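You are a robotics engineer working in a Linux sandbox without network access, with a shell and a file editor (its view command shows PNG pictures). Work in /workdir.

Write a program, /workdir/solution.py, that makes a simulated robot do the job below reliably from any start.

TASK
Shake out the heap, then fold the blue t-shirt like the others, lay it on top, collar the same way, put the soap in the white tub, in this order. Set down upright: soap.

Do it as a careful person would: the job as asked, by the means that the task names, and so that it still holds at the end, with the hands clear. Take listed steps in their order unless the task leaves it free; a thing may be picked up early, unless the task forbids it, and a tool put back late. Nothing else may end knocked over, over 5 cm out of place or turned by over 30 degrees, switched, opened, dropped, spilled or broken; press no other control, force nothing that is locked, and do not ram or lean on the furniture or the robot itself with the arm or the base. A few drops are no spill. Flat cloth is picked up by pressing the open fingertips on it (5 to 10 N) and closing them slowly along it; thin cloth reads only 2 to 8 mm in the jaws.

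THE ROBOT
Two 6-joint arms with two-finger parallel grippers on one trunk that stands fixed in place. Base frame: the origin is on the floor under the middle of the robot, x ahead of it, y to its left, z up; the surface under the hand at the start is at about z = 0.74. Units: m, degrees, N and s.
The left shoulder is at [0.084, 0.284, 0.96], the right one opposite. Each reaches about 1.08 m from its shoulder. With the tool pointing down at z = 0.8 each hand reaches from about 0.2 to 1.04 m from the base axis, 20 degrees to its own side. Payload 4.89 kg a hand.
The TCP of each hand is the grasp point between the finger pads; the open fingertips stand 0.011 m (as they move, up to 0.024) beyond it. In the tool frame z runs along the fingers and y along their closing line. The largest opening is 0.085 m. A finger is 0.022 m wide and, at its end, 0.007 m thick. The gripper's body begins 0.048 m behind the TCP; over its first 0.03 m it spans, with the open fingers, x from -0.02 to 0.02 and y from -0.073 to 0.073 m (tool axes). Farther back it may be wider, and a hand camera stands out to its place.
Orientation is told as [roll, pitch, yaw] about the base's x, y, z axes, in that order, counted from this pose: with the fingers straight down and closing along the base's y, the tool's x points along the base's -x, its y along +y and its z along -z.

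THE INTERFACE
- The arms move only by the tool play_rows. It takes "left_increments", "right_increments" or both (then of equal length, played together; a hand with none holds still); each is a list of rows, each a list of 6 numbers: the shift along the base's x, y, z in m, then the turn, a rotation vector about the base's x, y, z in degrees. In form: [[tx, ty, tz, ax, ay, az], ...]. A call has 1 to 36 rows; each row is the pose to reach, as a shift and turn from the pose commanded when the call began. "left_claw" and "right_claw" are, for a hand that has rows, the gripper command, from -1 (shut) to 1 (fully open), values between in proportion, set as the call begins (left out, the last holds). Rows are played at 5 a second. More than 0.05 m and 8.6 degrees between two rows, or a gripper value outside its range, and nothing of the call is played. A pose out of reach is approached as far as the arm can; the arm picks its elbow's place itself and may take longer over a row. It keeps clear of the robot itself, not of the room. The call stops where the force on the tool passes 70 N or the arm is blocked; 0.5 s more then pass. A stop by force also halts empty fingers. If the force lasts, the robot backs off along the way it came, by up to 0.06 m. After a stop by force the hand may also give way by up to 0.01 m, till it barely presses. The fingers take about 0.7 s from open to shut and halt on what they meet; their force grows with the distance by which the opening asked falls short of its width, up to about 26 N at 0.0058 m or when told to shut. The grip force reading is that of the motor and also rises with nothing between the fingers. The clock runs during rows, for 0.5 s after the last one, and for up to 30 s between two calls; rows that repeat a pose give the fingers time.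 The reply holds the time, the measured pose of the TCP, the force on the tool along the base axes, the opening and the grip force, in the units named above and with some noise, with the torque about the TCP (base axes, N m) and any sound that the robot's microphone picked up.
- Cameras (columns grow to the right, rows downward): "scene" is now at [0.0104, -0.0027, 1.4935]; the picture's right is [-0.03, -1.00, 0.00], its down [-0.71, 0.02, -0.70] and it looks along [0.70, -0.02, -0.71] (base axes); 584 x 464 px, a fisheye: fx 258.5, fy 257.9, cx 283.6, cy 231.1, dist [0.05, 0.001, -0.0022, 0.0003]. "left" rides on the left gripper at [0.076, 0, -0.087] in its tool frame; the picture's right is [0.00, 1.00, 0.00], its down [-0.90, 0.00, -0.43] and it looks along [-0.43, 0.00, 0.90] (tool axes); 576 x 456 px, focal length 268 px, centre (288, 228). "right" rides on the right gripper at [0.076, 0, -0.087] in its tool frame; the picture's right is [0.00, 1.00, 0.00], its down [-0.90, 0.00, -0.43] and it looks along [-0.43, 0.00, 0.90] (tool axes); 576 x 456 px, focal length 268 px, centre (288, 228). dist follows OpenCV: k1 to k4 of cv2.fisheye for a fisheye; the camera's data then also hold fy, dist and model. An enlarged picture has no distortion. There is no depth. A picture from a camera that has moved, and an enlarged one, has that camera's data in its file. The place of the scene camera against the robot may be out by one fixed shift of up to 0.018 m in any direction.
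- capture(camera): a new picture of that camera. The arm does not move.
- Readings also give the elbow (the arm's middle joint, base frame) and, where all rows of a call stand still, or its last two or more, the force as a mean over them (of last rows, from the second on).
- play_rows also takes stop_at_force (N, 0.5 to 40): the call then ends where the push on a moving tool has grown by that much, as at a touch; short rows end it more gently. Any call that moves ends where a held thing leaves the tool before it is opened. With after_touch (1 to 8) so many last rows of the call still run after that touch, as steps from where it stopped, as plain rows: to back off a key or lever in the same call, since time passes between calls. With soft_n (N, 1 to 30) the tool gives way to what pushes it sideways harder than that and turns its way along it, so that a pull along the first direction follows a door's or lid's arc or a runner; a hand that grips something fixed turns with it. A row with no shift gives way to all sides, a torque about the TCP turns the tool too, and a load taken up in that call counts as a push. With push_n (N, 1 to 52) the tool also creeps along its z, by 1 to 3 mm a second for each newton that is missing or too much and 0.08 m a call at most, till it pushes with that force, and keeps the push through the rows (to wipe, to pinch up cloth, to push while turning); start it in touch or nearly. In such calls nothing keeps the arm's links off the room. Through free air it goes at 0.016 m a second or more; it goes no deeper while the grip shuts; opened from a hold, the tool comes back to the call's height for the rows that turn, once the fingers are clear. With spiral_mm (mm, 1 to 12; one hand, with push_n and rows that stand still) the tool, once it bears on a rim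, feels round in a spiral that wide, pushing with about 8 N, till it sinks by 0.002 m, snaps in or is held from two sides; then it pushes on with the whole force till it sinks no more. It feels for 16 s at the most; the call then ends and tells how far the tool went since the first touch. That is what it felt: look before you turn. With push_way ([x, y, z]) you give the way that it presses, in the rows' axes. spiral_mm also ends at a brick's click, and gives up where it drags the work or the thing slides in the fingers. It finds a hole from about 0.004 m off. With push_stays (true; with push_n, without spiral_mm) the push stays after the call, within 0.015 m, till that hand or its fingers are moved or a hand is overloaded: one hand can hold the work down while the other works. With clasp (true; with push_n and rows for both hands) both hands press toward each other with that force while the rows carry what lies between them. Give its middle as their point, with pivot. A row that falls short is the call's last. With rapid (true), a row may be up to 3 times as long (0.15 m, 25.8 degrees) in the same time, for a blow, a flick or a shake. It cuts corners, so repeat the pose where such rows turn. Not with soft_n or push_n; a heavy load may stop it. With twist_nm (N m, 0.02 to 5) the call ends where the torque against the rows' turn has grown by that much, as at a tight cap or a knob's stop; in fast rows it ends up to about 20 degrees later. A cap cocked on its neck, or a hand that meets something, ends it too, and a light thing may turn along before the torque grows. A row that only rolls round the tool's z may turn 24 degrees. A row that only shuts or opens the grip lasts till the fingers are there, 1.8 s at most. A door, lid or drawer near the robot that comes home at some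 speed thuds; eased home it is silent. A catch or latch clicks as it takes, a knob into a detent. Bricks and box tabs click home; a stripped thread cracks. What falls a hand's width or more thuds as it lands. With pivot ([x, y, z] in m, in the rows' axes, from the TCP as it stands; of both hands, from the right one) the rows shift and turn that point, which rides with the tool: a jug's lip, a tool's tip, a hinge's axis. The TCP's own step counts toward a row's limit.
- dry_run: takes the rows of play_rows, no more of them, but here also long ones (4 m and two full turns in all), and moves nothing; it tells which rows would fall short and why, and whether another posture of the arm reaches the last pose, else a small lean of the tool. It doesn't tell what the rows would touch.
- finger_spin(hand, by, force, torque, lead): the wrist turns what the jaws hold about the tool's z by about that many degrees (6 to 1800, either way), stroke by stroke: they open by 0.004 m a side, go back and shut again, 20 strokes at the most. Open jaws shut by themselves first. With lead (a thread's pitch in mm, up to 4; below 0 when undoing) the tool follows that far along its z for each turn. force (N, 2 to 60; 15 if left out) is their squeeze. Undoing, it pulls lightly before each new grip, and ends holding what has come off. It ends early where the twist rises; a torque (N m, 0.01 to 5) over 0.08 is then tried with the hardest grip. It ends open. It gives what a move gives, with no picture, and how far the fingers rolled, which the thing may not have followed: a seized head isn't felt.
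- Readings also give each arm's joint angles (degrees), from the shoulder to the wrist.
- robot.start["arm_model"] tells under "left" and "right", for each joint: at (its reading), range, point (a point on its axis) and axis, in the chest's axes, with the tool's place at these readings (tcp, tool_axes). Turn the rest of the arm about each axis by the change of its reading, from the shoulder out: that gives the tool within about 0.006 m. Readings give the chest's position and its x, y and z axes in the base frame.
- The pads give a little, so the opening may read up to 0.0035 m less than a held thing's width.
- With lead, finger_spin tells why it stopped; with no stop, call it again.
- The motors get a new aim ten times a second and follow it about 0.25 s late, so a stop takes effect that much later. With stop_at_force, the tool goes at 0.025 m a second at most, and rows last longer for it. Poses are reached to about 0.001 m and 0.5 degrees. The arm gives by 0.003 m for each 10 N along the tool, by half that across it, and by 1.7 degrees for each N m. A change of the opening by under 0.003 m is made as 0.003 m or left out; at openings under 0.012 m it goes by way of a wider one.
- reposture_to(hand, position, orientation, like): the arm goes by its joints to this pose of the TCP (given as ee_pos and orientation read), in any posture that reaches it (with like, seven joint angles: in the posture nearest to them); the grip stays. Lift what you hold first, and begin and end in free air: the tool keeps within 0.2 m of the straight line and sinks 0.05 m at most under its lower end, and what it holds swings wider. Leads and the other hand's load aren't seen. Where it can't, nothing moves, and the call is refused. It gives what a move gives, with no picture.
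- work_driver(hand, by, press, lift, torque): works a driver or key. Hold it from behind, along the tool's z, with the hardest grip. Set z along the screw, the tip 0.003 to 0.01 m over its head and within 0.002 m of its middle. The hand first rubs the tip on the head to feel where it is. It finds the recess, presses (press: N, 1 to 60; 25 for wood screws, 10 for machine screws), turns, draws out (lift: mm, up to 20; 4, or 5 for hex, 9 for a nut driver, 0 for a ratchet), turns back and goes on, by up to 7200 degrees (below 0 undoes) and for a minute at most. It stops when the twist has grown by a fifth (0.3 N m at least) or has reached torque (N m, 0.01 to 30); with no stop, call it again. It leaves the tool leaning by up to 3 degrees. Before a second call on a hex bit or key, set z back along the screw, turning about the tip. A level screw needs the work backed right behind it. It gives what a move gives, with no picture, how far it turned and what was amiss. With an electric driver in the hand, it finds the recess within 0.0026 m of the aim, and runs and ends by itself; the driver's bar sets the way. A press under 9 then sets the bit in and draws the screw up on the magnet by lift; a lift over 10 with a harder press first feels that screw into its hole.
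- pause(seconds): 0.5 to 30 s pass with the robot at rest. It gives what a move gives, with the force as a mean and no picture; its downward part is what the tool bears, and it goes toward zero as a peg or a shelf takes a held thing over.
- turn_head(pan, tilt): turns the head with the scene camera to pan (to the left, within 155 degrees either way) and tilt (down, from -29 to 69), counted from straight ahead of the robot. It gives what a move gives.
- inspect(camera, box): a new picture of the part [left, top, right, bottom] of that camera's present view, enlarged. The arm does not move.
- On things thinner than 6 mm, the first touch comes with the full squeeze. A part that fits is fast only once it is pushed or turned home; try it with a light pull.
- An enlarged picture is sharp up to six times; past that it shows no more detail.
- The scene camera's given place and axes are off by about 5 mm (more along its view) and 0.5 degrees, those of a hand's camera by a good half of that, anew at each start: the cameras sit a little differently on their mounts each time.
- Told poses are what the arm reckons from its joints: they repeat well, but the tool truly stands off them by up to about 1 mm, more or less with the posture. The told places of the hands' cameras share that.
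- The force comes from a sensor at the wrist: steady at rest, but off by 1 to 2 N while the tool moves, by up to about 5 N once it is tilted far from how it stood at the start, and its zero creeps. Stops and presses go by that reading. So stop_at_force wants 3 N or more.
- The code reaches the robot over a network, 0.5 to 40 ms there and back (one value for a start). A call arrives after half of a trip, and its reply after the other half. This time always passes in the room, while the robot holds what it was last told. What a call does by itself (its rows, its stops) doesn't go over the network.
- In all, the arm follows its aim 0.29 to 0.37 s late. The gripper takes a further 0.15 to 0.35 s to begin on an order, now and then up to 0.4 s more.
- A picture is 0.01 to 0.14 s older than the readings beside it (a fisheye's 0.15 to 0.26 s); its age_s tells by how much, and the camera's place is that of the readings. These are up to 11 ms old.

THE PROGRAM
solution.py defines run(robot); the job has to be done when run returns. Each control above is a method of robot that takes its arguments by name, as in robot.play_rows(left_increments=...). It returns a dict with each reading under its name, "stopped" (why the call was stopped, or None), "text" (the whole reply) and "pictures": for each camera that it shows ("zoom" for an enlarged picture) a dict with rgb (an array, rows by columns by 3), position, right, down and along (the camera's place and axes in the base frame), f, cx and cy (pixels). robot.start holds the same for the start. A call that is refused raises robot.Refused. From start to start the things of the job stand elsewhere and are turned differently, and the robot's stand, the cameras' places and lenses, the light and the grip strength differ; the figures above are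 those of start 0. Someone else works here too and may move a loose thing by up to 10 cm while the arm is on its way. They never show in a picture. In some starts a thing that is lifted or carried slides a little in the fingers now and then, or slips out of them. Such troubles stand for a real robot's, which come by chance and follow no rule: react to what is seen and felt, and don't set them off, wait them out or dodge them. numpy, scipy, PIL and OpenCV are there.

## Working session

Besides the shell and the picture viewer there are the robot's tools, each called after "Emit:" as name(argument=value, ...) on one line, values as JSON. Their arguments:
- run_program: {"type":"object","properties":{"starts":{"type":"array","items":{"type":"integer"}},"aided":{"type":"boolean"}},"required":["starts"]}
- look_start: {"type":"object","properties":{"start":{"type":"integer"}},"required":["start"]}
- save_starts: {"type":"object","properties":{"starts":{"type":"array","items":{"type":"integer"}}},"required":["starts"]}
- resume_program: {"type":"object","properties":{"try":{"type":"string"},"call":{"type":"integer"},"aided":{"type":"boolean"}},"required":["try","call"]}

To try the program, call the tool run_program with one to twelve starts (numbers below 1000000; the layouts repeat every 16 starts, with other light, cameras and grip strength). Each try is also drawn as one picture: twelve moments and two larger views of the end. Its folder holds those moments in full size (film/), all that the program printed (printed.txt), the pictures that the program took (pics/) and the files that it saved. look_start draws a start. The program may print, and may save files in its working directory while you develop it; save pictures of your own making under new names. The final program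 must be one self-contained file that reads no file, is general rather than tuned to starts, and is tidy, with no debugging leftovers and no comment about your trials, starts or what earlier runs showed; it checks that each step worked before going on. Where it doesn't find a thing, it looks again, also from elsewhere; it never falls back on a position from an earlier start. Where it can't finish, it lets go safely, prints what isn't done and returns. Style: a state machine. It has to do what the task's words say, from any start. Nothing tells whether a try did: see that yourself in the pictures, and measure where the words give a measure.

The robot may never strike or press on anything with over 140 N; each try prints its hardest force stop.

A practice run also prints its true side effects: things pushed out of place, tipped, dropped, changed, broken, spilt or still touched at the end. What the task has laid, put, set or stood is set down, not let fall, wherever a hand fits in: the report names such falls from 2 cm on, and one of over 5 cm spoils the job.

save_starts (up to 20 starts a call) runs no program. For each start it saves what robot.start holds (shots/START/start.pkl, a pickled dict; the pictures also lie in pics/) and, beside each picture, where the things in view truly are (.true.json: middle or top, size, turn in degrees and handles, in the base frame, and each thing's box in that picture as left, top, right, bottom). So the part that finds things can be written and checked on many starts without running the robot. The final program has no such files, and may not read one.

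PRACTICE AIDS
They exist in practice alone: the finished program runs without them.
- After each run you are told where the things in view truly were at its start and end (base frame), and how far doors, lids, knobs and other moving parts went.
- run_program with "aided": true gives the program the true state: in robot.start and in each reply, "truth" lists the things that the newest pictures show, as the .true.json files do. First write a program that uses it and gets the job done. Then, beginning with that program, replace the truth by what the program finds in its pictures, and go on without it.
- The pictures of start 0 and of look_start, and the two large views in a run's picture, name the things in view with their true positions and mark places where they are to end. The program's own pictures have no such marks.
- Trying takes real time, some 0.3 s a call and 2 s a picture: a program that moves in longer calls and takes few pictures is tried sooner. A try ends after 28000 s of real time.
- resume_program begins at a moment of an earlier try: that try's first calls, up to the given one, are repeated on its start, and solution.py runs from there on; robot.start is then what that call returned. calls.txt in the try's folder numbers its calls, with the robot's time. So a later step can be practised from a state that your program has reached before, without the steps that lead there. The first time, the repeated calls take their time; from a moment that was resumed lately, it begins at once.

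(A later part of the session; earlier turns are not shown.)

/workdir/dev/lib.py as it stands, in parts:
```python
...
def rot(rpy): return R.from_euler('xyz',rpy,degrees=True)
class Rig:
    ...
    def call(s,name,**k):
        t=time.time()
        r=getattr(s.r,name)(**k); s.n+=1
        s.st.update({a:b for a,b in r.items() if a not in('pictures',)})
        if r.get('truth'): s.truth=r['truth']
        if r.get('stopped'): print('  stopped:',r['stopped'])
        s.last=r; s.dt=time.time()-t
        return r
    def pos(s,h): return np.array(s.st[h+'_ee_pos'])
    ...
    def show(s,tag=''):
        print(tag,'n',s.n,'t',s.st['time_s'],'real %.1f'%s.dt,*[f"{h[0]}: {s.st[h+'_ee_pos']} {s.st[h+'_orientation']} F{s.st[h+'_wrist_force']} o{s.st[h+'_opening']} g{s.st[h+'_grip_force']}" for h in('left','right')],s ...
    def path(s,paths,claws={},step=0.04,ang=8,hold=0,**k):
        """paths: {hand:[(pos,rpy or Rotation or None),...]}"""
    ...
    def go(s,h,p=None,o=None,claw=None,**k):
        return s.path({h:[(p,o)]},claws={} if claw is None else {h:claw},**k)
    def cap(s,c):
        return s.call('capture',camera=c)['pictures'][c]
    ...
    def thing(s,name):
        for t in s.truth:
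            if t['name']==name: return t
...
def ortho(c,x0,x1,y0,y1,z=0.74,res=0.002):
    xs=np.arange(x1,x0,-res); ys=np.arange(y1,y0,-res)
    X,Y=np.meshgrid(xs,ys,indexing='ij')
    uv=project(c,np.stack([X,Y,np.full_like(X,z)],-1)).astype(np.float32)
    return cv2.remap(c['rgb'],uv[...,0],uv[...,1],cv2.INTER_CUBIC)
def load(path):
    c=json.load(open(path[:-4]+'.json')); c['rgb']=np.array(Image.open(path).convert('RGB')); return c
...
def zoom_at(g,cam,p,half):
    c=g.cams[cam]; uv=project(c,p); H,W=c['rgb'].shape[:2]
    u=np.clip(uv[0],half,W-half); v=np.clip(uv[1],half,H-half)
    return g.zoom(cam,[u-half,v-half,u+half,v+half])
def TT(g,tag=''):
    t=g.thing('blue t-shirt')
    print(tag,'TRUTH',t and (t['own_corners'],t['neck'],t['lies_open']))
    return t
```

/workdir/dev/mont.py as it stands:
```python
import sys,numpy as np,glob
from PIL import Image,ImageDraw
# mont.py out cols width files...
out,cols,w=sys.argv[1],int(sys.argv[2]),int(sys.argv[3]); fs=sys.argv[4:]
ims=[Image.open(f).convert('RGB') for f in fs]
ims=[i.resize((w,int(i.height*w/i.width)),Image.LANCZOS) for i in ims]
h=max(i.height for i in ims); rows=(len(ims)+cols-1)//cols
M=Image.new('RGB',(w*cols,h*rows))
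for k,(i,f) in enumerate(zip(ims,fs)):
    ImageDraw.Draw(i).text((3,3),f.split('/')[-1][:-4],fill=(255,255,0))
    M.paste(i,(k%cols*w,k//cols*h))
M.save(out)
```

Emit:
run_program(starts=[0,1,3,5], aided=true)

```text
start 0: the program ran to its end; ended at 49 s after 38 calls; force stops 0; side effects: beach tee is still touched; picture: runs/005_start0/film.png
truly, at the start (base frame, m): blue t-shirt middle [0.615, 0.13, 0.775], its own corners (two of the hem, then the upper outer ends) [[0.534, 0.135, 0.742], [0.61, 0.153, 0.741], [0.632, 0.032, 0.741], [0.554, 0.203, 0.743]], the middle of its top edge [0.706, 0.077, 0.741], 17% lying open; soap middle [0.763, 0.48, 0.772], turned 121.0 degrees; wash tub top [0.56, -0.245, 0.744], turned -102.0 degrees; folded red t-shirt middle [0.514, 0.503, 0.775], turned -87.0 degrees; white tub middle [0.56, -0.245, 0.777], turned -102.0 degrees; small dish middle [0.763, 0.48, 0.745], turned 126.0 degrees; folded white t-shirt middle [0.524, 0.507, 0.754], turned -88.0 degrees; t-shirt tray middle [0.518, 0.504, 0.746], turned -88.0 degrees
truly, at the end (base frame, m): blue t-shirt middle [0.615, 0.155, 1.357], its own corners (two of the hem, then the upper outer ends) [[0.645, 0.124, 1.202], [0.636, 0.294, 1.37], [0.641, 0.279, 1.375], [0.627, -0.037, 1.394]], the middle of its top edge [0.609, 0.103, 1.286], 24% lying open; soap middle [0.763, 0.48, 0.772], turned 121.0 degrees; wash tub top [0.56, -0.245, 0.744], turned -102.0 degrees
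 24.8 real 30.0 l: [0.4923, 0.3587, 1.3346] [-0.5, -65.0, -44.5] F[3.0, 0.1, -1.3] o0.0851 g0.1 r: [0.6192, 0.118, 1.5993] [0.0, -65.6, 45.2] F[0.1, 3.2, -1.2] o0.0033 g25.2
 TRUTH ([[0.67, 0.167, 1.337], [0.537, 0.177, 1.154], [0.59, 0.101, 1.163], [0.622, 0.122, 1.585]], [0.685, 0.135, 1.4], 0.12)
rough low 1.1080000000000003
stand n 19 t 26.4 real 11.8 l: [0.4915, 0.2586, 1.1927] [0.2, -65.1, -45.3] F[2.8, 0.2, -1.1] o0.0851 g0.0 r: [0.6192, 0.1175, 1.5996] [-0.1, -65.6, 45.2] F[0.9, 2.9, -1.3] o0.0033 g25.9
 TRUTH ([[0.622, 0.184, 1.336], [0.563, 0.153, 1.151], [0.612, 0.103, 1.163], [0.622, 0.121, 1.585]], [0.658, 0.176, 1.397], 0.1)
tip [0.58525316 0.12853797 1.187     ] [0.02461911 0.02030281 0.00662046]
grab n 24 t 32.7 real 31.1 l: [0.5884, 0.125, 1.1843] [0.1, -65.1, -45.3] F[2.5, 0.5, -0.7] o0.0041 g26.1 r: [0.6187, 0.1179, 1.5995] [-0.1, -65.6, 45.2] F[0.9, 3.2, -1.4] o0.0033 g25.3
spread n 26 t 35.3 real 20.1 l: [0.6199, 0.3036, 1.4005] [0.1, -65.1, -45.3] F[2.8, 0.0, -1.8] o0.0041 g26.2 r: [0.6198, -0.0433, 1.4] [-0.1, -65.5, 45.2] F[0.6, 3.1, -0.6] o0.0033 g25.1
 TRUTH ([[0.664, 0.172, 1.223], [0.636, 0.295, 1.37], [0.641, 0.28, 1.376], [0.623, -0.04, 1.386]], [0.642, 0.138, 1.263], 0.22)
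hang n 28 t 39.0 real 27.6 l: [0.6203, 0.1296, 1.6197] [0.1, -65.1, -45.3] F[3.0, 0.5, -2.2] o0.0041 g25.6 r: [0.4923, -0.098, 1.3346] [0.4, -65.6, 44.7] F[1.0, 3.3, 0.1] o0.0851 g0.0
 TRUTH ([[0.652, 0.168, 1.38], [0.636, 0.121, 1.59], [0.643, 0.108, 1.595], [0.631, 0.091, 1.179]], [0.626, 0.144, 1.412], 0.09)
rough low 1.1860000000000004
stand n 30 t 40.4 real 8.6 l: [0.6203, 0.1297, 1.6197] [0.1, -65.1, -45.3] F[2.9, 0.8, -2.1] o0.0041 g26.1 r: [0.4916, 0.002, 1.2709] [-0.6, -65.2, 45.6] F[0.3, 3.1, 0.2] o0.0847 g0.1
 TRUTH ([[0.645, 0.161, 1.378], [0.636, 0.122, 1.59], [0.643, 0.108, 1.595], [0.626, 0.058, 1.18]], [0.621, 0.139, 1.411], 0.1)
tip [0.69276056 0.08969014 1.211     ] [0.02189956 0.00588766 0.00731364]
grab n 35 t 46.2 real 33.5 l: [0.6204, 0.1294, 1.6197] [0.1, -65.1, -45.3] F[2.7, 0.5, -1.9] o0.0041 g25.9 r: [0.6965, 0.0931, 1.2081] [-0.4, -65.2, 45.4] F[0.3, 3.3, -0.3] o0.0033 g25.6
spread n 37 t 48.5 real 18.5 l: [0.6196, 0.3018, 1.4002] [0.2, -64.9, -45.4] F[3.0, -0.4, -0.9] o0.0041 g25.2 r: [0.6198, -0.0421, 1.4005] [-0.5, -65.2, 45.5] F[0.8, 3.7, -0.4] o0.0033 g25.4
 TRUTH ([[0.645, 0.124, 1.202], [0.636, 0.294, 1.37], [0.641, 0.279, 1.375], [0.627, -0.037, 1.394]], [0.608, 0.103, 1.286], 0.24)
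end 1798250070.7920423 389.729700088501

start 1: the program ran to its end; ended at 50 s after 38 calls; force stops 0; side effects: beach tee is still touched; picture: runs/005_start1/film.png
truly, at the start (base frame, m): blue t-shirt middle [0.597, 0.06, 0.775], its own corners (two of the hem, then the upper outer ends) [[0.678, 0.055, 0.742], [0.602, 0.037, 0.741], [0.58, 0.158, 0.741], [0.658, -0.013, 0.743]], the middle of its top edge [0.506, 0.113, 0.741], 17% lying open; soap middle [0.771, 0.432, 0.772], turned 93.0 degrees; wash tub top [0.531, -0.328, 0.744], turned -110.0 degrees; folded red t-shirt middle [0.542, 0.426, 0.775], turned -85.0 degrees; folded white t-shirt middle [0.552, 0.432, 0.754], turned -87.0 degrees; white tub middle [0.531, -0.328, 0.777], turned -110.0 degrees; t-shirt tray middle [0.546, 0.427, 0.746], turned -86.0 degrees; small dish middle [0.771, 0.432, 0.745], turned 98.0 degrees
truly, at the end (base frame, m): blue t-shirt middle [0.602, 0.221, 1.149], its own corners (two of the hem, then the upper outer ends) [[0.623, 0.129, 1.116], [0.642, 0.262, 1.374], [0.59, 0.3, 1.099], [0.564, 0.127, 0.905]], the middle of its top edge [0.629, 0.184, 0.997], 11% lying open; soap middle [0.771, 0.432, 0.772], turned 93.0 degrees; wash tub top [0.531, -0.328, 0.744], turned -110.0 degrees
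28.3 l: [0.4915, 0.2882, 1.3347] [-0.1, -65.2, -44.9] F[-0.3, 2.9, 0.3] o0.0853 g0.1 r: [0.6205, 0.0597, 1.6197] [0.2, -65.0, 44.9] F[-1.1, -1.9, -0.3] o0.0036 g11.7
 TRUTH ([[0.674, 0.047, 1.318], [0.615, 0.119, 1.202], [0.525, 0.067, 1.308], [0.647, 0.084, 1.589]], [0.617, 0.07, 1.55], 0.12)
rough low 1.2100000000000004
stand n 19 t 28.8 real 9.1 l: [0.4917, 0.1883, 1.2944] [0.0, -65.0, -45.0] F[-1.1, 3.5, 1.0] o0.0853 g0.1 r: [0.6204, 0.0598, 1.6197] [0.2, -65.0, 44.9] F[-0.7, -2.4, -0.1] o0.0036 g12.0
 TRUTH ([[0.68, 0.042, 1.319], [0.623, 0.127, 1.202], [0.524, 0.065, 1.308], [0.647, 0.084, 1.589]], [0.617, 0.069, 1.55], 0.12)
tip [0.62133333 0.13085714 1.241     ] [0.01420038 0.00522162 0.0062073 ]
grab n 24 t 33.0 real 11.8 l: [0.6247, 0.1277, 1.2382] [-0.1, -65.1, -44.9] F[-0.8, 2.5, 0.7] o0.0024 g28.7 r: [0.6201, 0.06, 1.6198] [0.2, -65.0, 44.9] F[-1.2, -2.1, 0.6] o0.0036 g11.8
spread n 26 t 35.4 real 16.8 l: [0.6197, 0.2183, 1.4005] [-0.1, -65.1, -44.9] F[-0.2, 2.2, -0.5] o0.0024 g28.8 r: [0.6198, -0.0991, 1.4001] [0.2, -65.1, 44.9] F[-1.0, -2.0, 0.8] o0.0036 g12.6
 TRUTH ([[0.658, 0.047, 1.136], [0.641, 0.213, 1.374], [0.577, 0.102, 1.144], [0.647, -0.066, 1.374]], [0.619, -0.084, 1.329], 0.21)
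hang n 28 t 39.3 real 21.6 l: [0.6205, 0.0609, 1.6197] [0.0, -65.1, -45.0] F[-1.0, 3.1, 0.0] o0.0024 g29.2 r: [0.4919, -0.1681, 1.3345] [0.1, -65.0, 44.9] F[-1.1, -2.3, 1.1] o0.0848 g0.1
 TRUTH ([[0.672, 0.038, 1.316], [0.642, 0.056, 1.593], [0.566, 0.105, 1.326], [0.632, 0.028, 1.114]], [0.59, 0.112, 1.212], 0.12)
rough low 1.1020000000000003
stand n 30 t 40.8 real 9.9 l: [0.6204, 0.0611, 1.6197] [0.0, -65.1, -45.0] F[-1.1, 2.9, -0.1] o0.0024 g28.6 r: [0.4916, -0.0683, 1.1868] [0.0, -65.1, 45.0] F[-1.3, -2.4, 1.6] o0.0848 g0.1
 TRUTH ([[0.676, -0.002, 1.32], [0.642, 0.056, 1.593], [0.601, 0.07, 1.32], [0.634, 0.016, 1.115]], [0.628, 0.066, 1.21], 0.09)
tip [0.69240244 0.07911951 1.127     ] [0.03204721 0.02623422 0.00685792]
grab n 35 t 47.8 real 22.1 l: [0.6198, 0.0608, 1.6202] [-0.1, -65.1, -45.0] F[-1.0, 2.3, -0.7] o0.0024 g29.2 r: [0.696, 0.0823, 1.1245] [0.1, -65.0, 44.9] F[-1.6, -2.0, 1.4] o0.0 g19.5
spread n 37 t 50.5 real 24.2 l: [0.6205, 0.2668, 1.4] [-0.1, -65.0, -45.0] F[-0.5, 2.3, -0.4] o0.0024 g28.7 r: [0.6201, -0.1472, 1.4001] [0.2, -65.0, 44.9] F[-1.7, -1.6, 1.2] o0.0 g19.3
 TRUTH ([[0.623, 0.129, 1.116], [0.642, 0.262, 1.374], [0.59, 0.3, 1.099], [0.564, 0.127, 0.905]], [0.629, 0.184, 0.997], 0.11)
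end 1798250039.59745 353.45514392852783

start 3: the program ran to its end; ended at 53 s after 38 calls; force stops 0; side effects: beach tee is still touched; picture: runs/005_start3/film.png
truly, at the start (base frame, m): blue t-shirt middle [0.747, 0.11, 0.775], its own corners (two of the hem, then the upper outer ends) [[0.828, 0.105, 0.742], [0.752, 0.087, 0.741], [0.73, 0.208, 0.741], [0.808, 0.037, 0.743]], the middle of its top edge [0.656, 0.163, 0.741], 17% lying open; soap middle [0.932, 0.432, 0.772], turned 0.0 degrees; wash tub top [0.748, -0.309, 0.744], turned -84.0 degrees; folded red t-shirt middle [0.682, 0.527, 0.775], turned -91.0 degrees; folded white t-shirt middle [0.689, 0.528, 0.754], turned -93.0 degrees; t-shirt tray middle [0.686, 0.528, 0.746], turned -92.0 degrees; small dish middle [0.932, 0.432, 0.745], turned 5.0 degrees; white tub middle [0.748, -0.309, 0.777], turned -84.0 degrees
truly, at the end (base frame, m): blue t-shirt middle [0.593, 0.209, 1.244], its own corners (two of the hem, then the upper outer ends) [[0.636, 0.25, 1.405], [0.635, 0.246, 1.361], [0.558, 0.221, 1.059], [0.592, 0.234, 1.09]], the middle of its top edge [0.568, 0.163, 1.056], 12% lying open; soap middle [0.932, 0.432, 0.772], turned 0.0 degrees; wash tub top [0.748, -0.309, 0.744], turned -84.0 degrees
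, 0.14)
hang n 17 t 28.0 real 25.6 l: [0.4921, 0.3382, 1.3343] [-0.4, -65.3, -44.7] F[3.4, 2.1, 1.7] o0.0853 g0.0 r: [0.6197, 0.1035, 1.6048] [-0.3, -65.2, 45.4] F[0.0, 1.1, 2.8] o0.0065 g3.8
 TRUTH ([[0.66, 0.095, 1.235], [0.585, 0.024, 1.274], [0.62, 0.105, 1.61], [0.645, 0.097, 1.473]], [0.609, 0.118, 1.601], 0.08)
rough low 1.2160000000000004
stand n 19 t 29.3 real 7.1 l: [0.4914, 0.2379, 1.3009] [0.4, -64.6, -45.3] F[4.0, 2.1, 1.7] o0.0853 g0.1 r: [0.6194, 0.103, 1.6053] [-0.3, -65.2, 45.4] F[0.0, 1.1, 3.3] o0.0065 g3.7
 TRUTH ([[0.667, 0.109, 1.234], [0.582, 0.049, 1.267], [0.62, 0.104, 1.61], [0.643, 0.096, 1.474]], [0.609, 0.118, 1.602], 0.08)
tip [0.68859762 0.11337182 1.241     ] [0.03280993 0.02502846 0.00555743]
grab n 24 t 35.6 real 23.9 l: [0.6918, 0.1104, 1.2383] [0.2, -64.7, -45.2] F[3.4, 2.5, 1.7] o0.008 g20.9 r: [0.6189, 0.1029, 1.6054] [-0.3, -65.2, 45.4] F[0.2, 0.8, 3.1] o0.0065 g4.0
spread n 26 t 38.0 real 18.0 l: [0.6199, 0.2631, 1.4005] [0.2, -64.7, -45.2] F[3.4, 2.0, 1.2] o0.008 g20.9 r: [0.6204, -0.0426, 1.4004] [-0.5, -65.1, 45.6] F[-0.3, 1.4, 3.6] o0.0045 g35.4
 TRUTH ([[0.635, 0.251, 1.405], [0.627, 0.255, 1.364], [0.622, -0.041, 1.405], [0.634, 0.021, 1.281]], [0.609, -0.025, 1.398], 0.21)
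hang n 28 t 41.7 real 23.8 l: [0.6198, 0.1097, 1.6194] [0.3, -64.7, -45.3] F[3.8, 2.1, 0.9] o0.008 g21.5 r: [0.4918, -0.1183, 1.3338] [-0.4, -65.1, 45.6] F[0.0, 1.2, 3.8] o0.0853 g0.0
 TRUTH ([[0.635, 0.098, 1.624], [0.631, 0.092, 1.579], [0.55, 0.123, 1.281], [0.597, 0.118, 1.318]], [0.579, 0.031, 1.276], 0.08)
rough low 1.2340000000000004
stand n 30 t 43.0 real 7.1 l: [0.6195, 0.1096, 1.6196] [0.4, -64.7, -45.3] F[3.5, 2.2, 0.9] o0.008 g21.3 r: [0.492, -0.0176, 1.3193] [0.4, -65.1, 44.2] F[-0.1, 1.1, 3.8] o0.0853 g0.0
 TRUTH ([[0.635, 0.098, 1.624], [0.631, 0.092, 1.579], [0.54, 0.103, 1.279], [0.596, 0.121, 1.319]], [0.575, 0.031, 1.276], 0.09)
tip [0.68460043 0.12868683 1.259     ] [0.03406096 0.02499493 0.00568377]
grab n 35 t 50.9 real 26.7 l: [0.6197, 0.1102, 1.6195] [0.3, -64.7, -45.3] F[3.6, 2.3, 0.7] o0.008 g21.2 r: [0.6875, 0.1313, 1.2561] [0.5, -65.2, 44.2] F[-0.2, 1.0, 3.8] o0.0 g0.1
spread n 37 t 53.1 real 19.0 l: [0.6203, 0.2614, 1.4004] [0.3, -64.7, -45.3] F[3.6, 2.6, 1.2] o0.008 g21.0 r: [0.6202, -0.0408, 1.4003] [0.5, -65.2, 44.2] F[0.0, 0.9, 3.6] o0.0 g0.1
 TRUTH ([[0.636, 0.25, 1.405], [0.635, 0.246, 1.361], [0.557, 0.222, 1.059], [0.593, 0.234, 1.09]], [0.568, 0.164, 1.056], 0.13)
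end 1798250051.3594513 365.8076467514038

start 5: the program crashed; ended at 42 s after 32 calls; force stops 0; side effects: none; picture: runs/005_start5/film.png
truly, at the start (base frame, m): blue t-shirt middle [0.715, -0.02, 0.775], its own corners (two of the hem, then the upper outer ends) [[0.634, -0.015, 0.742], [0.71, 0.003, 0.741], [0.732, -0.118, 0.741], [0.654, 0.053, 0.743]], the middle of its top edge [0.806, -0.073, 0.741], 17% lying open; soap middle [0.887, 0.316, 0.772], turned 84.0 degrees; wash tub top [0.636, -0.45, 0.744], turned -80.0 degrees; folded red t-shirt middle [0.628, 0.388, 0.775], turned -80.0 degrees; folded white t-shirt middle [0.638, 0.398, 0.754], turned -82.0 degrees; t-shirt tray middle [0.632, 0.389, 0.746], turned -81.0 degrees; white tub middle [0.636, -0.45, 0.777], turned -80.0 degrees; small dish middle [0.887, 0.316, 0.745], turned 89.0 degrees
truly, at the end (base frame, m): blue t-shirt middle [0.562, -0.174, 0.763], its own corners (two of the hem, then the upper outer ends) [[0.614, -0.248, 0.772], [0.619, -0.225, 0.742], [0.599, -0.266, 0.741], [0.548, -0.029, 0.746]], the middle of its top edge [0.589, -0.224, 0.812], 22% lying open; soap middle [0.887, 0.316, 0.772], turned 84.0 degrees; white tub middle [0.636, -0.451, 0.777], turned -80.0 degrees
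62] [-0.5, -64.8, 45.8] F[0.9, 2.8, -0.2] o0.0023 g17.8
 TRUTH ([[0.623, -0.06, 1.358], [0.621, 0.059, 1.179], [0.592, -0.032, 1.183], [0.624, -0.018, 1.602]], [0.629, -0.053, 1.409], 0.11)
rough low 1.1740000000000004
stand n 19 t 28.5 real 7.4 l: [0.4908, 0.1081, 1.2591] [-0.3, -65.1, -44.6] F[-0.7, 0.1, 0.5] o0.0847 g0.1 r: [0.62, -0.0211, 1.62] [-0.5, -64.8, 45.8] F[1.0, 2.6, 0.1] o0.0023 g18.1
 TRUTH ([[0.625, -0.054, 1.357], [0.61, 0.052, 1.177], [0.595, -0.018, 1.182], [0.624, -0.018, 1.602]], [0.631, -0.049, 1.408], 0.1)
tip [ 0.71008571 -0.0257      1.187     ] [0.02434557 0.01471137 0.00660278]
grab n 24 t 33.6 real 19.5 l: [0.7143, -0.0287, 1.1842] [0.4, -64.9, -45.4] F[-1.3, -0.5, 0.4] o0.0 g33.4 r: [0.62, -0.0209, 1.6199] [-0.5, -64.8, 45.8] F[1.0, 2.7, -0.3] o0.0023 g17.3
spread n 26 t 36.1 real 23.3 l: [0.619, 0.1616, 1.4] [0.4, -64.9, -45.4] F[-1.0, -1.1, -0.3] o0.0 g33.6 r: [0.6198, -0.2022, 1.4001] [-0.5, -64.8, 45.8] F[0.8, 2.7, -0.1] o0.0027 g17.2
 TRUTH ([[0.626, -0.202, 1.134], [0.588, -0.088, 0.967], [0.579, -0.138, 0.964], [0.624, -0.199, 1.382]], [0.635, -0.208, 1.186], 0.11)
hang n 28 t 39.8 real 21.5 l: [0.6206, -0.0197, 1.6205] [0.4, -64.9, -45.4] F[-0.1, 0.2, 0.4] o0.0 g33.7 r: [0.4922, -0.2475, 1.3348] [-0.2, -64.7, 45.4] F[1.0, 2.7, 0.6] o0.0851 g0.1
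 TRUTH ([[0.614, -0.248, 0.772], [0.619, -0.225, 0.742], [0.599, -0.266, 0.741], [0.548, -0.029, 0.746]], [0.589, -0.224, 0.812], 0.22)
rough low 0.76
stand n 30 t 42.2 real 1.6 l: [0.6211, -0.0195, 1.6202] [0.4, -64.9, -45.3] F[-0.2, -0.3, 0.0] o0.0 g33.8 r: [0.4914, -0.1484, 0.9842] [0.3, -65.0, 44.7] F[0.7, 2.5, 0.4] o0.0851 g0.1
 TRUTH ([[0.614, -0.248, 0.772], [0.619, -0.225, 0.742], [0.599, -0.266, 0.741], [0.548, -0.029, 0.746]], [0.589, -0.224, 0.812], 0.22)
Traceback (most recent call last):
  File "solution.py", line 26, in run
    low=V[V[:,2]<V[:,2].min()+0.025]; tip=low.mean(0); tip[2]=V[:,2].min()+0.025; print('tip',tip,low.std(0))
                 ~~~~~~~~~~^^
ValueError: zero-size array to reduction operation minimum which has no identity
```

```bash
cd /workdir; head -1 runs/005_*/printed.txt; ls runs/005_start1/pics/*.png | xargs -n1 basename | tr '\n' ' '; python3 dev/mont.py dev/v/m.png 4 400 $(ls runs/005_start1/pics/*.png | grep -v 000_ | tail -n +2| head -20 | awk 'NR%6==2||NR%6==3||NR%6==5||NR%6==0')
```

```text
==> runs/005_start0/printed.txt <==
begin 1798249681.0623426

==> runs/005_start1/printed.txt <==
begin 1798249686.1423068

==> runs/005_start3/printed.txt <==
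begin 1798249685.5518048

==> runs/005_start5/printed.txt <==
begin 1798249680.4127684
000_left.png 000_right.png 000_scene.png 002_scene.png 008_zoom.png 011_zoom.png 012_right.png 014_right.png 017_right.png 019_zoom.png 022_zoom.png 024_zoom.png 025_left.png 027_left.png 030_left.png 032_zoom.png 035_zoom.png 037_zoom.png 038_right.png 040_right.png 043_right.png 045_zoom.png 
```

View /workdir/dev/v/m.png

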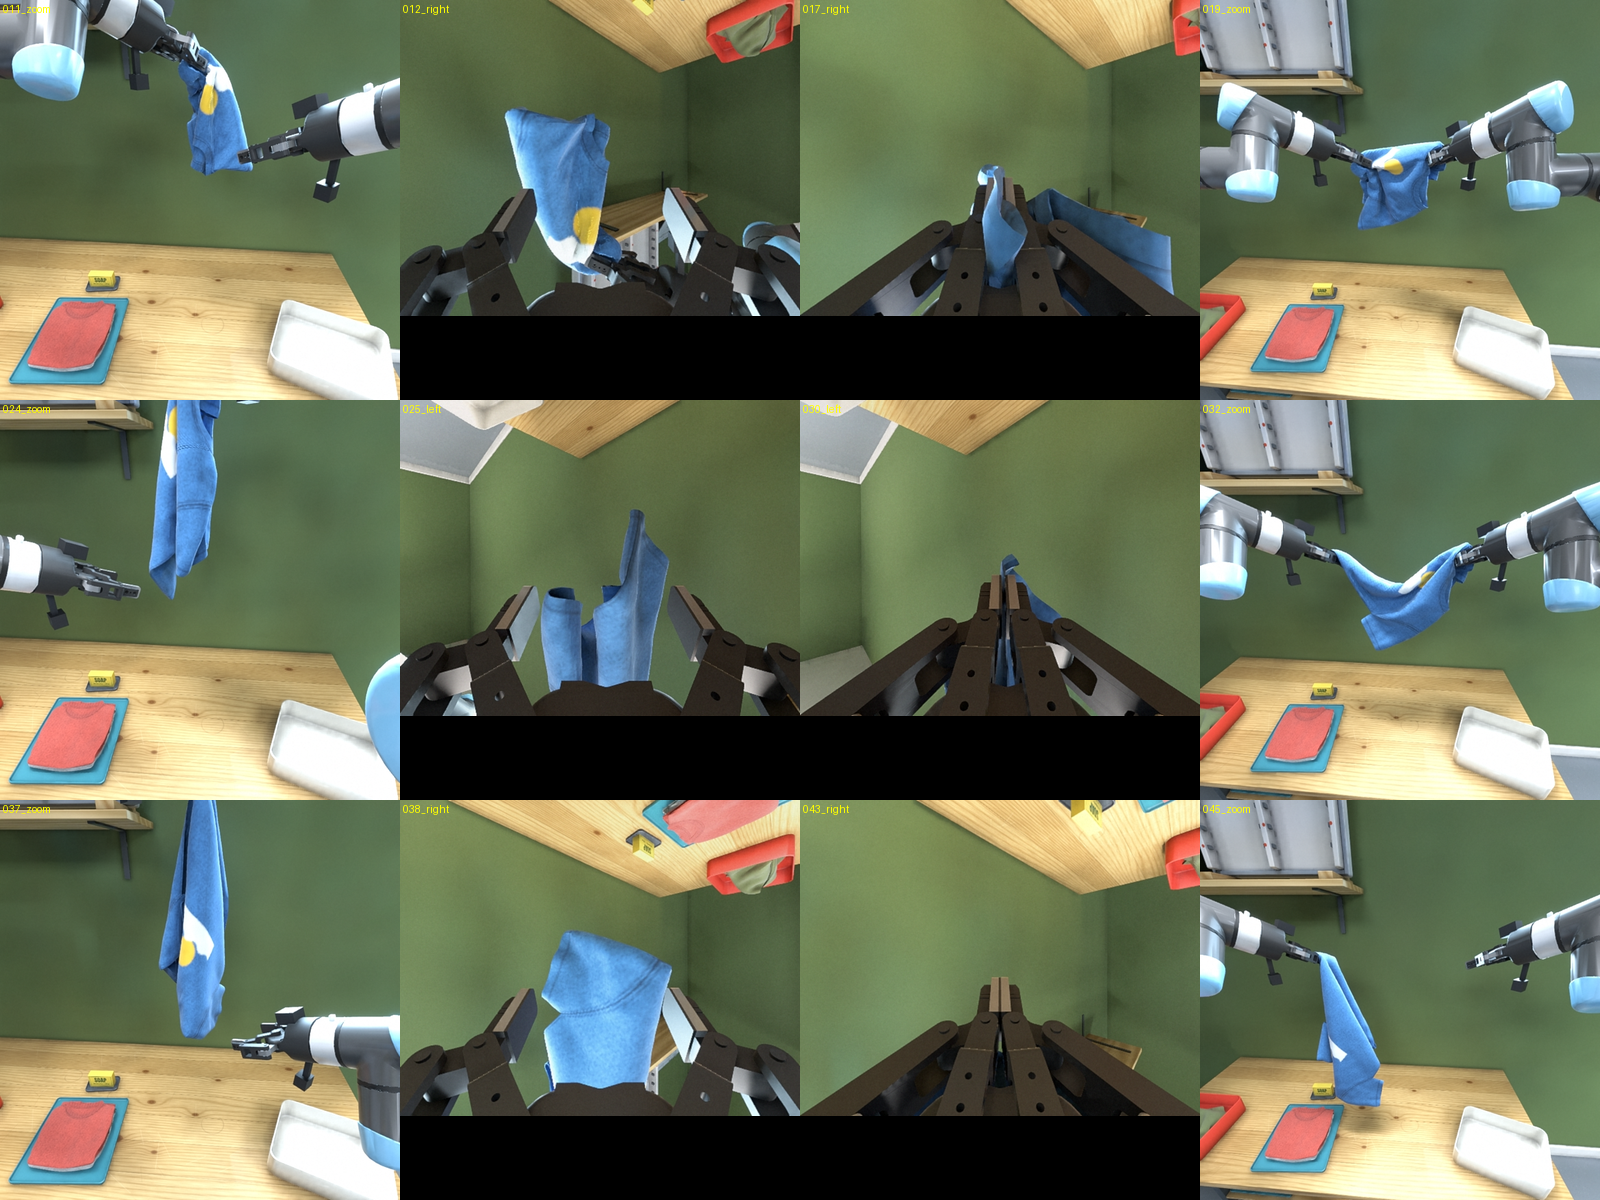

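```bash
cd /workdir/dev; python3 - <<'EOF'
from lib import *
ims=[]
for s in (0,2,3,5,7,12,14,15):
    d=pickle.load(open(f'/workdir/shots/{s}/start.pkl','rb'))
    o=ortho(d['pictures']['scene'],0.2,1.3,-0.7,0.9,res=0.004).copy()
    for x in np.arange(0.3,1.3,0.1):
        r=int((1.3-x)/0.004); cv2.line(o,(0,r),(12,r),(255,255,0),1); cv2.putText(o,'%.1f'%x,(14,r+4),0,0.35,(255,255,0))
    for y in np.arange(-0.6,0.9,0.2):
        r=int((0.9-y)/0.004); cv2.line(o,(r,0),(r,12),(255,255,0),1); cv2.putText(o,'%.1f'%y,(r-10,22),0,0.35,(255,255,0))
    ims.append(o[:275,:400])
Image.fromarray(np.vstack([np.hstack(ims[:4]),np.hstack(ims[4:])])).save('v/m.png')
EOF
```

```text
(no output)
```

View /workdir/dev/v/m.png

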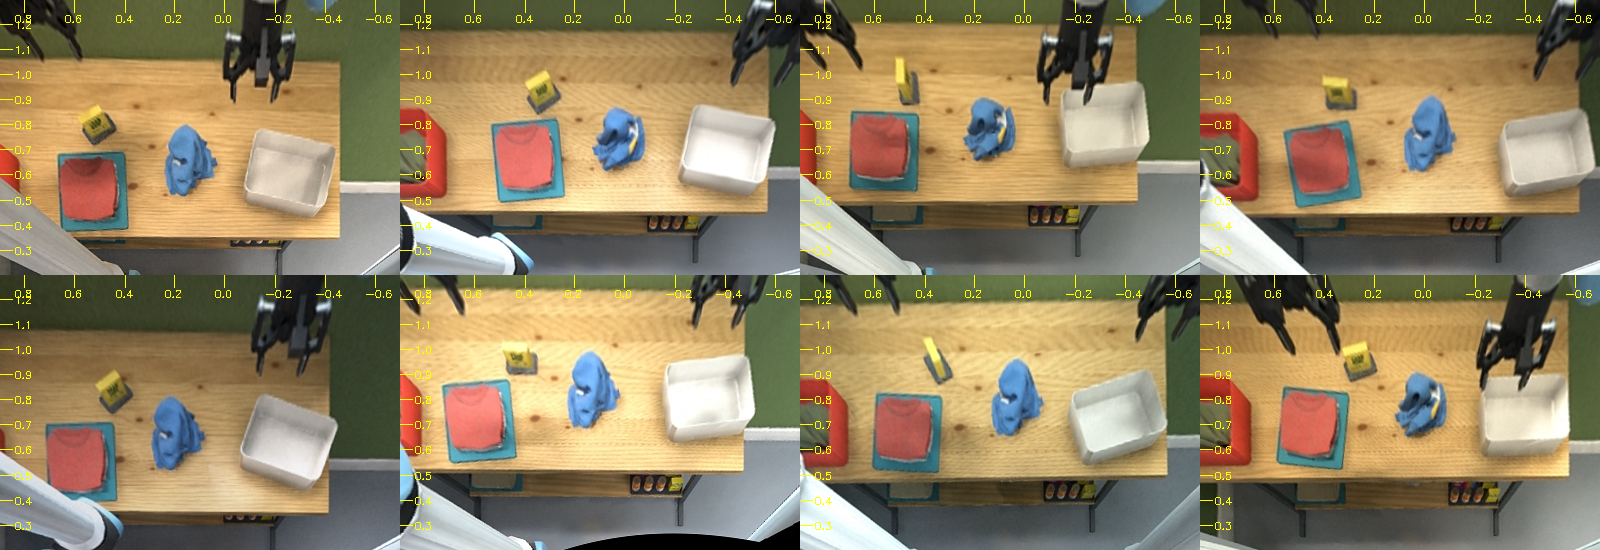

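```bash
cd /workdir; cat >> dev/lib.py <<'EOF'
import os,re,sys,builtins
S={'left':1,'right':-1}; OTHER={'left':'right','right':'left'}
ZT=0.74
def quiet():
    f=open('log.txt','w',buffering=1); sys.stdout=f
def startno(): return int(re.search(r'start(\d+)',os.getcwd()).group(1))
def tipext(w):
    return 0.024-0.013*(w/0.085)**2.3
def claw_of(w): return float(np.clip(2*w/0.085-1,-1,1))
def pinch(g,spec,w=0.045,force=7,above=0.014,steps=1,via=0.06):
    """spec {hand:(xy,rpy)}"""
    ps={}
    for h,(xy,o) in spec.items():
        d=rot(o).apply([0,0,-1]); p=np.r_[xy,ZT+above]-d*tipext(w)
        ps[h]=[(p+[0,0,via],o),(p,o)]
    g.path(ps,claws={h:claw_of(w) for h in spec},step=[0.05,0.03]); g.show(' above')
    still=lambda n:{h+'_increments':[[0]*6]*n for h in spec}
    g.call('play_rows',push_n=force,**still(5)); g.show(' pressed')
    for i in range(steps):
        ww=(w-0.012)*(1-(i+1)/steps)+0.012 if i<steps-1 else 0
        g.call('play_rows',push_n=force,**still(5 if i==steps-1 else 1),**{h+'_claw':claw_of(ww) for h in spec}); g.show(' shut')
def top_view(g,x,y,name=None):
    c=zoom_at(g,'scene',[x,y,ZT],95)
    if name: Image.fromarray(ortho(c,x-0.35,x+0.35,y-0.35,y+0.35,z=0.745,res=0.0014)).save(name+'.png')
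    return c
EOF
cat > solution.py <<'EOF'
import sys; sys.path.insert(0,'/workdir/dev')
from lib import *
def run(robot):
    quiet(); g=Rig(robot); t0=time.time(); n=startno()
    t=g.thing('blue t-shirt'); hx,hy=t['centre'][:2]
    E=round((hx-0.255)/0.05)*0.05; yc=(g.thing('folded red t-shirt')['centre'][1]-0.13+g.thing('white tub')['centre'][1]+0.16)/2
    print('E',E,'yc',yc)
    g.call('turn_head',pan=5,tilt=45); g.cams={'scene':g.cap('scene')}
    W={0:0.045,1:0.045,7:0.03,8:0.06,10:0.045,6:0.085}[n]; ST={0:1,1:3,7:1,8:3,10:2,6:3}[n]
    park={h:np.array([E+0.15,yc+S[h]*0.42,1.05]) for h in S}; O={h:[0,0,-90*S[h]] for h in S}
    g.path({'right':[(park['right'],O['right'])],'left':[([hx,hy,0.93],O['left'])]},step=0.05)
    g.go('left',[hx,hy,0.825]); g.go('left',claw=-1,hold=0); g.show('shut')
    def lay1(h,L,k):
        g.path({h:[([hx-0.05,yc,ZT+L+0.05],None),([E-0.07,yc,ZT+L+0.05],None),([E-0.07,yc,ZT+0.15],None),([E+0.05,yc,ZT+0.06],None),([E+L+0.03,yc,ZT+0.05],None)]},step=0.05)
        g.path({h:[(None,None),(g.pos(h)+[0,0,0.08],None),(park[h],None)]},claws={h:0.3},step=0.05)
        top_view(g,E+0.28,yc,'t%d'%k); return TT(g)
    t=lay1('left',0.36,1)
    def inward(t,i,d=0.018):
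        c=np.array(t['own_corners'])[:,:2]; v=np.array(t['centre'][:2])-c[i]; return c[i]+d*v/np.linalg.norm(v)
    c=np.array(t['own_corners']); i=int(np.argmin(c[:,0])); print('corner',i)
    pinch(g,{'right':(inward(t,i),[0,0,0])},w=W,steps=ST); g.cap('right')
    t=lay1('right',0.5,2)
    c=np.array(t['own_corners']); j=int(np.argmin(c[:,0])); print('corner',j)
    # both ends of the diagonal
    pinch(g,{'left':(inward(t,j),[0,0,0])},w=W,steps=ST); g.cap('left')
    g.go('left',[E+0.12,yc+0.17,ZT+0.2],O['left'],step=0.05); top_view(g,E+0.28,yc); t=TT(g)
    pinch(g,{'right':(inward(t,i),[0,0,90])},w=W,steps=ST); g.cap('right')
    def lay2(w,L,k,shake=True):
        def both(x,z,ww=w): return {h:[x,yc+S[h]*ww/2,z] for h in S}
        def mv(pts,**kw): g.path({h:[(p[h],O[h]) for p in pts] for h in S},**kw)
        mv([both(E+0.2,ZT+L+0.1)],step=0.05); g.show('spread')
        if shake:
            mv([both(E+0.2,ZT+L+0.1+dz) for dz in (0.12,0.12,0,0,0.12,0.12,0,0)],step=0.15,rapid=True,hold=3); g.show('shaken')
        zoom_at(g,'scene',[E+0.2,yc,1.05],150); TT(g)
        mv([both(E-0.06,ZT+L+0.05),both(E-0.06,ZT+0.15),both(E+0.05,ZT+0.05),both(E+L+0.04,ZT+0.035)],step=0.05); g.show('laid')
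        g.path({h:[(None,None),(None,None),(None,None),(g.pos(h)+[0,0,0.08],None),(park[h],None)] for h in S},claws={h:0.3 for h in S},step=0.05)
        top_view(g,E+0.28,yc,'t%d'%k); return TT(g)
    t=lay2(0.44,0.32,3)
    for k in (4,5):
        c=np.array(t['own_corners']); a,b=(0,1) if c[0,1]>c[1,1] else (1,0)
        if np.linalg.norm(c[0]-c[1])<0.15: print('too close'); break
        pinch(g,{'left':(inward(t,a),O['left']),'right':(inward(t,b),O['right'])},w=W,steps=ST); g.cap('left'); g.cap('right')
        t=lay2(0.26,0.44,k)
    print('end',time.time()-t0)
EOF
```

```text
(no output)
```

Emit:
run_program(starts=[0,1,7,8,10,6], aided=true)

```text
start 0: the program ran to its end; ended at 114 s after 54 calls; force stops 0; side effects: none; picture: runs/006_start0/film.png
truly, at the start (base frame, m): blue t-shirt middle [0.615, 0.13, 0.775], its own corners (two of the hem, then the upper outer ends) [[0.534, 0.135, 0.742], [0.61, 0.153, 0.741], [0.632, 0.032, 0.741], [0.554, 0.203, 0.743]], the middle of its top edge [0.706, 0.077, 0.741], 17% lying open; soap middle [0.763, 0.48, 0.772], turned 121.0 degrees; wash tub top [0.56, -0.245, 0.744], turned -102.0 degrees; folded red t-shirt middle [0.514, 0.503, 0.775], turned -87.0 degrees; white tub middle [0.56, -0.245, 0.777], turned -102.0 degrees; small dish middle [0.763, 0.48, 0.745], turned 126.0 degrees; folded white t-shirt middle [0.524, 0.507, 0.754], turned -88.0 degrees; t-shirt tray middle [0.518, 0.504, 0.746], turned -88.0 degrees
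truly, at the end (base frame, m): blue t-shirt middle [0.888, 0.353, 0.76], its own corners (two of the hem, then the upper outer ends) [[0.867, 0.21, 0.744], [0.957, 0.427, 0.742], [0.9, 0.434, 0.741], [0.803, 0.396, 0.77]], the middle of its top edge [0.905, 0.231, 0.748], 22% lying open; soap middle [0.763, 0.48, 0.772], turned 121.0 degrees; wash tub top [0.676, -0.28, 0.744], turned -135.0 degrees; folded red t-shirt middle [0.514, 0.503, 0.775], turned -87.0 degrees; folded white t-shirt middle [0.524, 0.507, 0.754], turned -88.0 degrees; t-shirt tray middle [0.518, 0.504, 0.746], turned -88.0 degrees; white tub middle [0.676, -0.28, 0.777], turned -135.0 degrees; small dish middle [0.763, 0.48, 0.745], turned 126.0 degrees

start 1: the program ran to its end; ended at 146 s after 64 calls; force stops 0; side effects: none; picture: runs/006_start1/film.png
truly, at the start (base frame, m): blue t-shirt middle [0.597, 0.06, 0.775], its own corners (two of the hem, then the upper outer ends) [[0.678, 0.055, 0.742], [0.602, 0.037, 0.741], [0.58, 0.158, 0.741], [0.658, -0.013, 0.743]], the middle of its top edge [0.506, 0.113, 0.741], 17% lying open; soap middle [0.771, 0.432, 0.772], turned 93.0 degrees; wash tub top [0.531, -0.328, 0.744], turned -110.0 degrees; folded red t-shirt middle [0.542, 0.426, 0.775], turned -85.0 degrees; folded white t-shirt middle [0.552, 0.432, 0.754], turned -87.0 degrees; white tub middle [0.531, -0.328, 0.777], turned -110.0 degrees; t-shirt tray middle [0.546, 0.427, 0.746], turned -86.0 degrees; small dish middle [0.771, 0.432, 0.745], turned 98.0 degrees
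truly, at the end (base frame, m): blue t-shirt middle [0.729, -0.038, 0.751], its own corners (two of the hem, then the upper outer ends) [[0.84, -0.072, 0.755], [0.834, 0.205, 0.746], [0.773, 0.014, 0.756], [0.487, -0.083, 0.748]], the middle of its top edge [0.691, -0.142, 0.751], 42% lying open; soap middle [0.771, 0.432, 0.772], turned 93.0 degrees; wash tub top [0.634, -0.361, 0.744], turned -142.0 degrees; folded red t-shirt middle [0.542, 0.426, 0.775], turned -85.0 degrees; folded white t-shirt middle [0.552, 0.432, 0.754], turned -87.0 degrees; t-shirt tray middle [0.546, 0.427, 0.746], turned -86.0 degrees; white tub middle [0.634, -0.361, 0.777], turned -142.0 degrees; small dish middle [0.771, 0.432, 0.745], turned 98.0 degrees

start 7: the program ran to its end; ended at 120 s after 54 calls; force stops 0; side effects: none; picture: runs/006_start7/film.png
truly, at the start (base frame, m): blue t-shirt middle [0.615, 0.18, 0.775], its own corners (two of the hem, then the upper outer ends) [[0.534, 0.185, 0.742], [0.61, 0.203, 0.741], [0.632, 0.082, 0.741], [0.554, 0.253, 0.743]], the middle of its top edge [0.706, 0.127, 0.741], 17% lying open; soap middle [0.783, 0.413, 0.772], turned 127.0 degrees; wash tub top [0.576, -0.235, 0.744], turned -109.0 degrees; white tub middle [0.576, -0.235, 0.777], turned -109.0 degrees; folded red t-shirt middle [0.523, 0.544, 0.775], turned -87.0 degrees; folded white t-shirt middle [0.532, 0.549, 0.754], turned -88.0 degrees; t-shirt tray middle [0.527, 0.545, 0.746], turned -88.0 degrees; green shorts middle [0.527, 1.017, 0.777], its own corners (two of the hem, then the upper outer ends) [[0.475, 1.026, 0.745], [0.48, 0.909, 0.745], [0.588, 0.894, 0.747], [0.615, 1.044, 0.747]], the middle of its top edge [0.543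, 0.939, 0.745], 18% lying open; red tub middle [0.526, 1.008, 0.777], turned -90.0 degrees
truly, at the end (base frame, m): blue t-shirt middle [0.908, 0.311, 0.765], its own corners (two of the hem, then the upper outer ends) [[0.864, 0.327, 0.743], [0.999, 0.389, 0.741], [0.9, 0.396, 0.758], [0.844, 0.355, 0.776]], the middle of its top edge [0.843, 0.274, 0.764], 18% lying open; soap middle [0.791, 0.423, 0.772], turned 136.0 degrees; wash tub top [0.634, -0.253, 0.744], turned -126.0 degrees; folded red t-shirt middle [0.523, 0.544, 0.775], turned -87.0 degrees; folded white t-shirt middle [0.532, 0.549, 0.754], turned -88.0 degrees; t-shirt tray middle [0.527, 0.545, 0.746], turned -88.0 degrees; white tub middle [0.634, -0.253, 0.777], turned -126.0 degrees

start 8: the program ran to its end; ended at 151 s after 64 calls; force stops 0; side effects: none; picture: runs/006_start8/film.png
truly, at the start (base frame, m): blue t-shirt middle [0.597, 0.01, 0.775], its own corners (two of the hem, then the upper outer ends) [[0.678, 0.005, 0.742], [0.602, -0.013, 0.741], [0.58, 0.108, 0.741], [0.658, -0.063, 0.743]], the middle of its top edge [0.506, 0.063, 0.741], 17% lying open; soap middle [0.788, 0.378, 0.772], turned 100.0 degrees; wash tub top [0.539, -0.346, 0.744], turned -88.0 degrees; white tub middle [0.539, -0.346, 0.777], turned -88.0 degrees; folded red t-shirt middle [0.528, 0.426, 0.775], turned -97.0 degrees; folded white t-shirt middle [0.534, 0.421, 0.754], turned -98.0 degrees; t-shirt tray middle [0.532, 0.426, 0.746], turned -98.0 degrees; small dish middle [0.788, 0.378, 0.745], turned 105.0 degrees
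truly, at the end (base frame, m): blue t-shirt middle [0.613, 0.038, 0.745], its own corners (two of the hem, then the upper outer ends) [[0.862, -0.098, 0.746], [0.848, 0.198, 0.748], [0.467, 0.187, 0.744], [0.459, -0.127, 0.741]], the middle of its top edge [0.391, 0.048, 0.742], 81% lying open; soap middle [0.788, 0.378, 0.772], turned 100.0 degrees; wash tub top [0.539, -0.346, 0.744], turned -88.0 degrees; folded red t-shirt middle [0.528, 0.426, 0.775], turned -97.0 degrees; white tub middle [0.539, -0.346, 0.777], turned -88.0 degrees; folded white t-shirt middle [0.535, 0.422, 0.754], turned -98.0 degrees; t-shirt tray middle [0.532, 0.427, 0.746], turned -97.0 degrees; small dish middle [0.788, 0.378, 0.745], turned 105.0 degrees

start 10: the program ran to its end; ended at 94 s after 47 calls; force stops 0; side effects: none; picture: runs/006_start10/film.png
truly, at the start (base frame, m): blue t-shirt middle [0.665, 0.13, 0.775], its own corners (two of the hem, then the upper outer ends) [[0.584, 0.135, 0.742], [0.66, 0.153, 0.741], [0.682, 0.032, 0.741], [0.604, 0.203, 0.743]], the middle of its top edge [0.756, 0.077, 0.741], 17% lying open; soap middle [0.817, 0.35, 0.772], turned -65.0 degrees; wash tub top [0.58, -0.301, 0.744], turned -97.0 degrees; folded red t-shirt middle [0.573, 0.512, 0.775], turned -87.0 degrees; white tub middle [0.58, -0.301, 0.777], turned -97.0 degrees; folded white t-shirt middle [0.583, 0.516, 0.754], turned -88.0 degrees; t-shirt tray middle [0.577, 0.513, 0.746], turned -87.0 degrees; small dish middle [0.817, 0.35, 0.745], turned -60.0 degrees
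truly, at the end (base frame, m): blue t-shirt middle [0.734, 0.31, 0.763], its own corners (two of the hem, then the upper outer ends) [[0.746, 0.176, 0.742], [0.845, 0.266, 0.747], [0.805, 0.302, 0.741], [0.768, 0.395, 0.768]], the middle of its top edge [0.635, 0.264, 0.754], 21% lying open; soap middle [0.833, 0.352, 0.772], turned -65.0 degrees; wash tub top [0.58, -0.301, 0.744], turned -97.0 degrees; folded red t-shirt middle [0.573, 0.512, 0.775], turned -87.0 degrees; white tub middle [0.58, -0.301, 0.777], turned -97.0 degrees; folded white t-shirt middle [0.583, 0.516, 0.754], turned -88.0 degrees; t-shirt tray middle [0.577, 0.513, 0.746], turned -87.0 degrees

start 6: the program ran to its end; ended at 129 s after 64 calls; force stops 0; side effects: soap dish was pushed out of place; picture: runs/006_start6/film.png
truly, at the start (base frame, m): blue t-shirt middle [0.647, 0.11, 0.775], its own corners (two of the hem, then the upper outer ends) [[0.728, 0.106, 0.742], [0.652, 0.087, 0.741], [0.63, 0.208, 0.741], [0.708, 0.037, 0.743]], the middle of its top edge [0.556, 0.163, 0.741], 17% lying open; soap middle [0.812, 0.352, 0.772], turned 90.0 degrees; wash tub top [0.571, -0.243, 0.744], turned -73.0 degrees; white tub middle [0.571, -0.243, 0.777], turned -73.0 degrees; folded red t-shirt middle [0.576, 0.508, 0.775], turned -83.0 degrees; folded white t-shirt middle [0.586, 0.516, 0.754], turned -85.0 degrees; t-shirt tray middle [0.58, 0.509, 0.746], turned -84.0 degrees
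truly, at the end (base frame, m): blue t-shirt middle [0.885, 0.33, 0.768], its own corners (two of the hem, then the upper outer ends) [[0.779, 0.319, 0.744], [0.931, 0.361, 0.751], [0.877, 0.368, 0.741], [0.825, 0.413, 0.757]], the middle of its top edge [0.9, 0.248, 0.754], 17% lying open; soap middle [0.901, 0.419, 0.772], turned 136.0 degrees; small dish middle [0.901, 0.42, 0.745], turned 142.0 degrees; folded red t-shirt middle [0.576, 0.508, 0.775], turned -83.0 degrees; folded white t-shirt middle [0.586, 0.516, 0.754], turned -85.0 degrees; t-shirt tray middle [0.58, 0.509, 0.746], turned -84.0 degrees; white tub middle [0.588, -0.255, 0.777], turned -79.0 degrees
```

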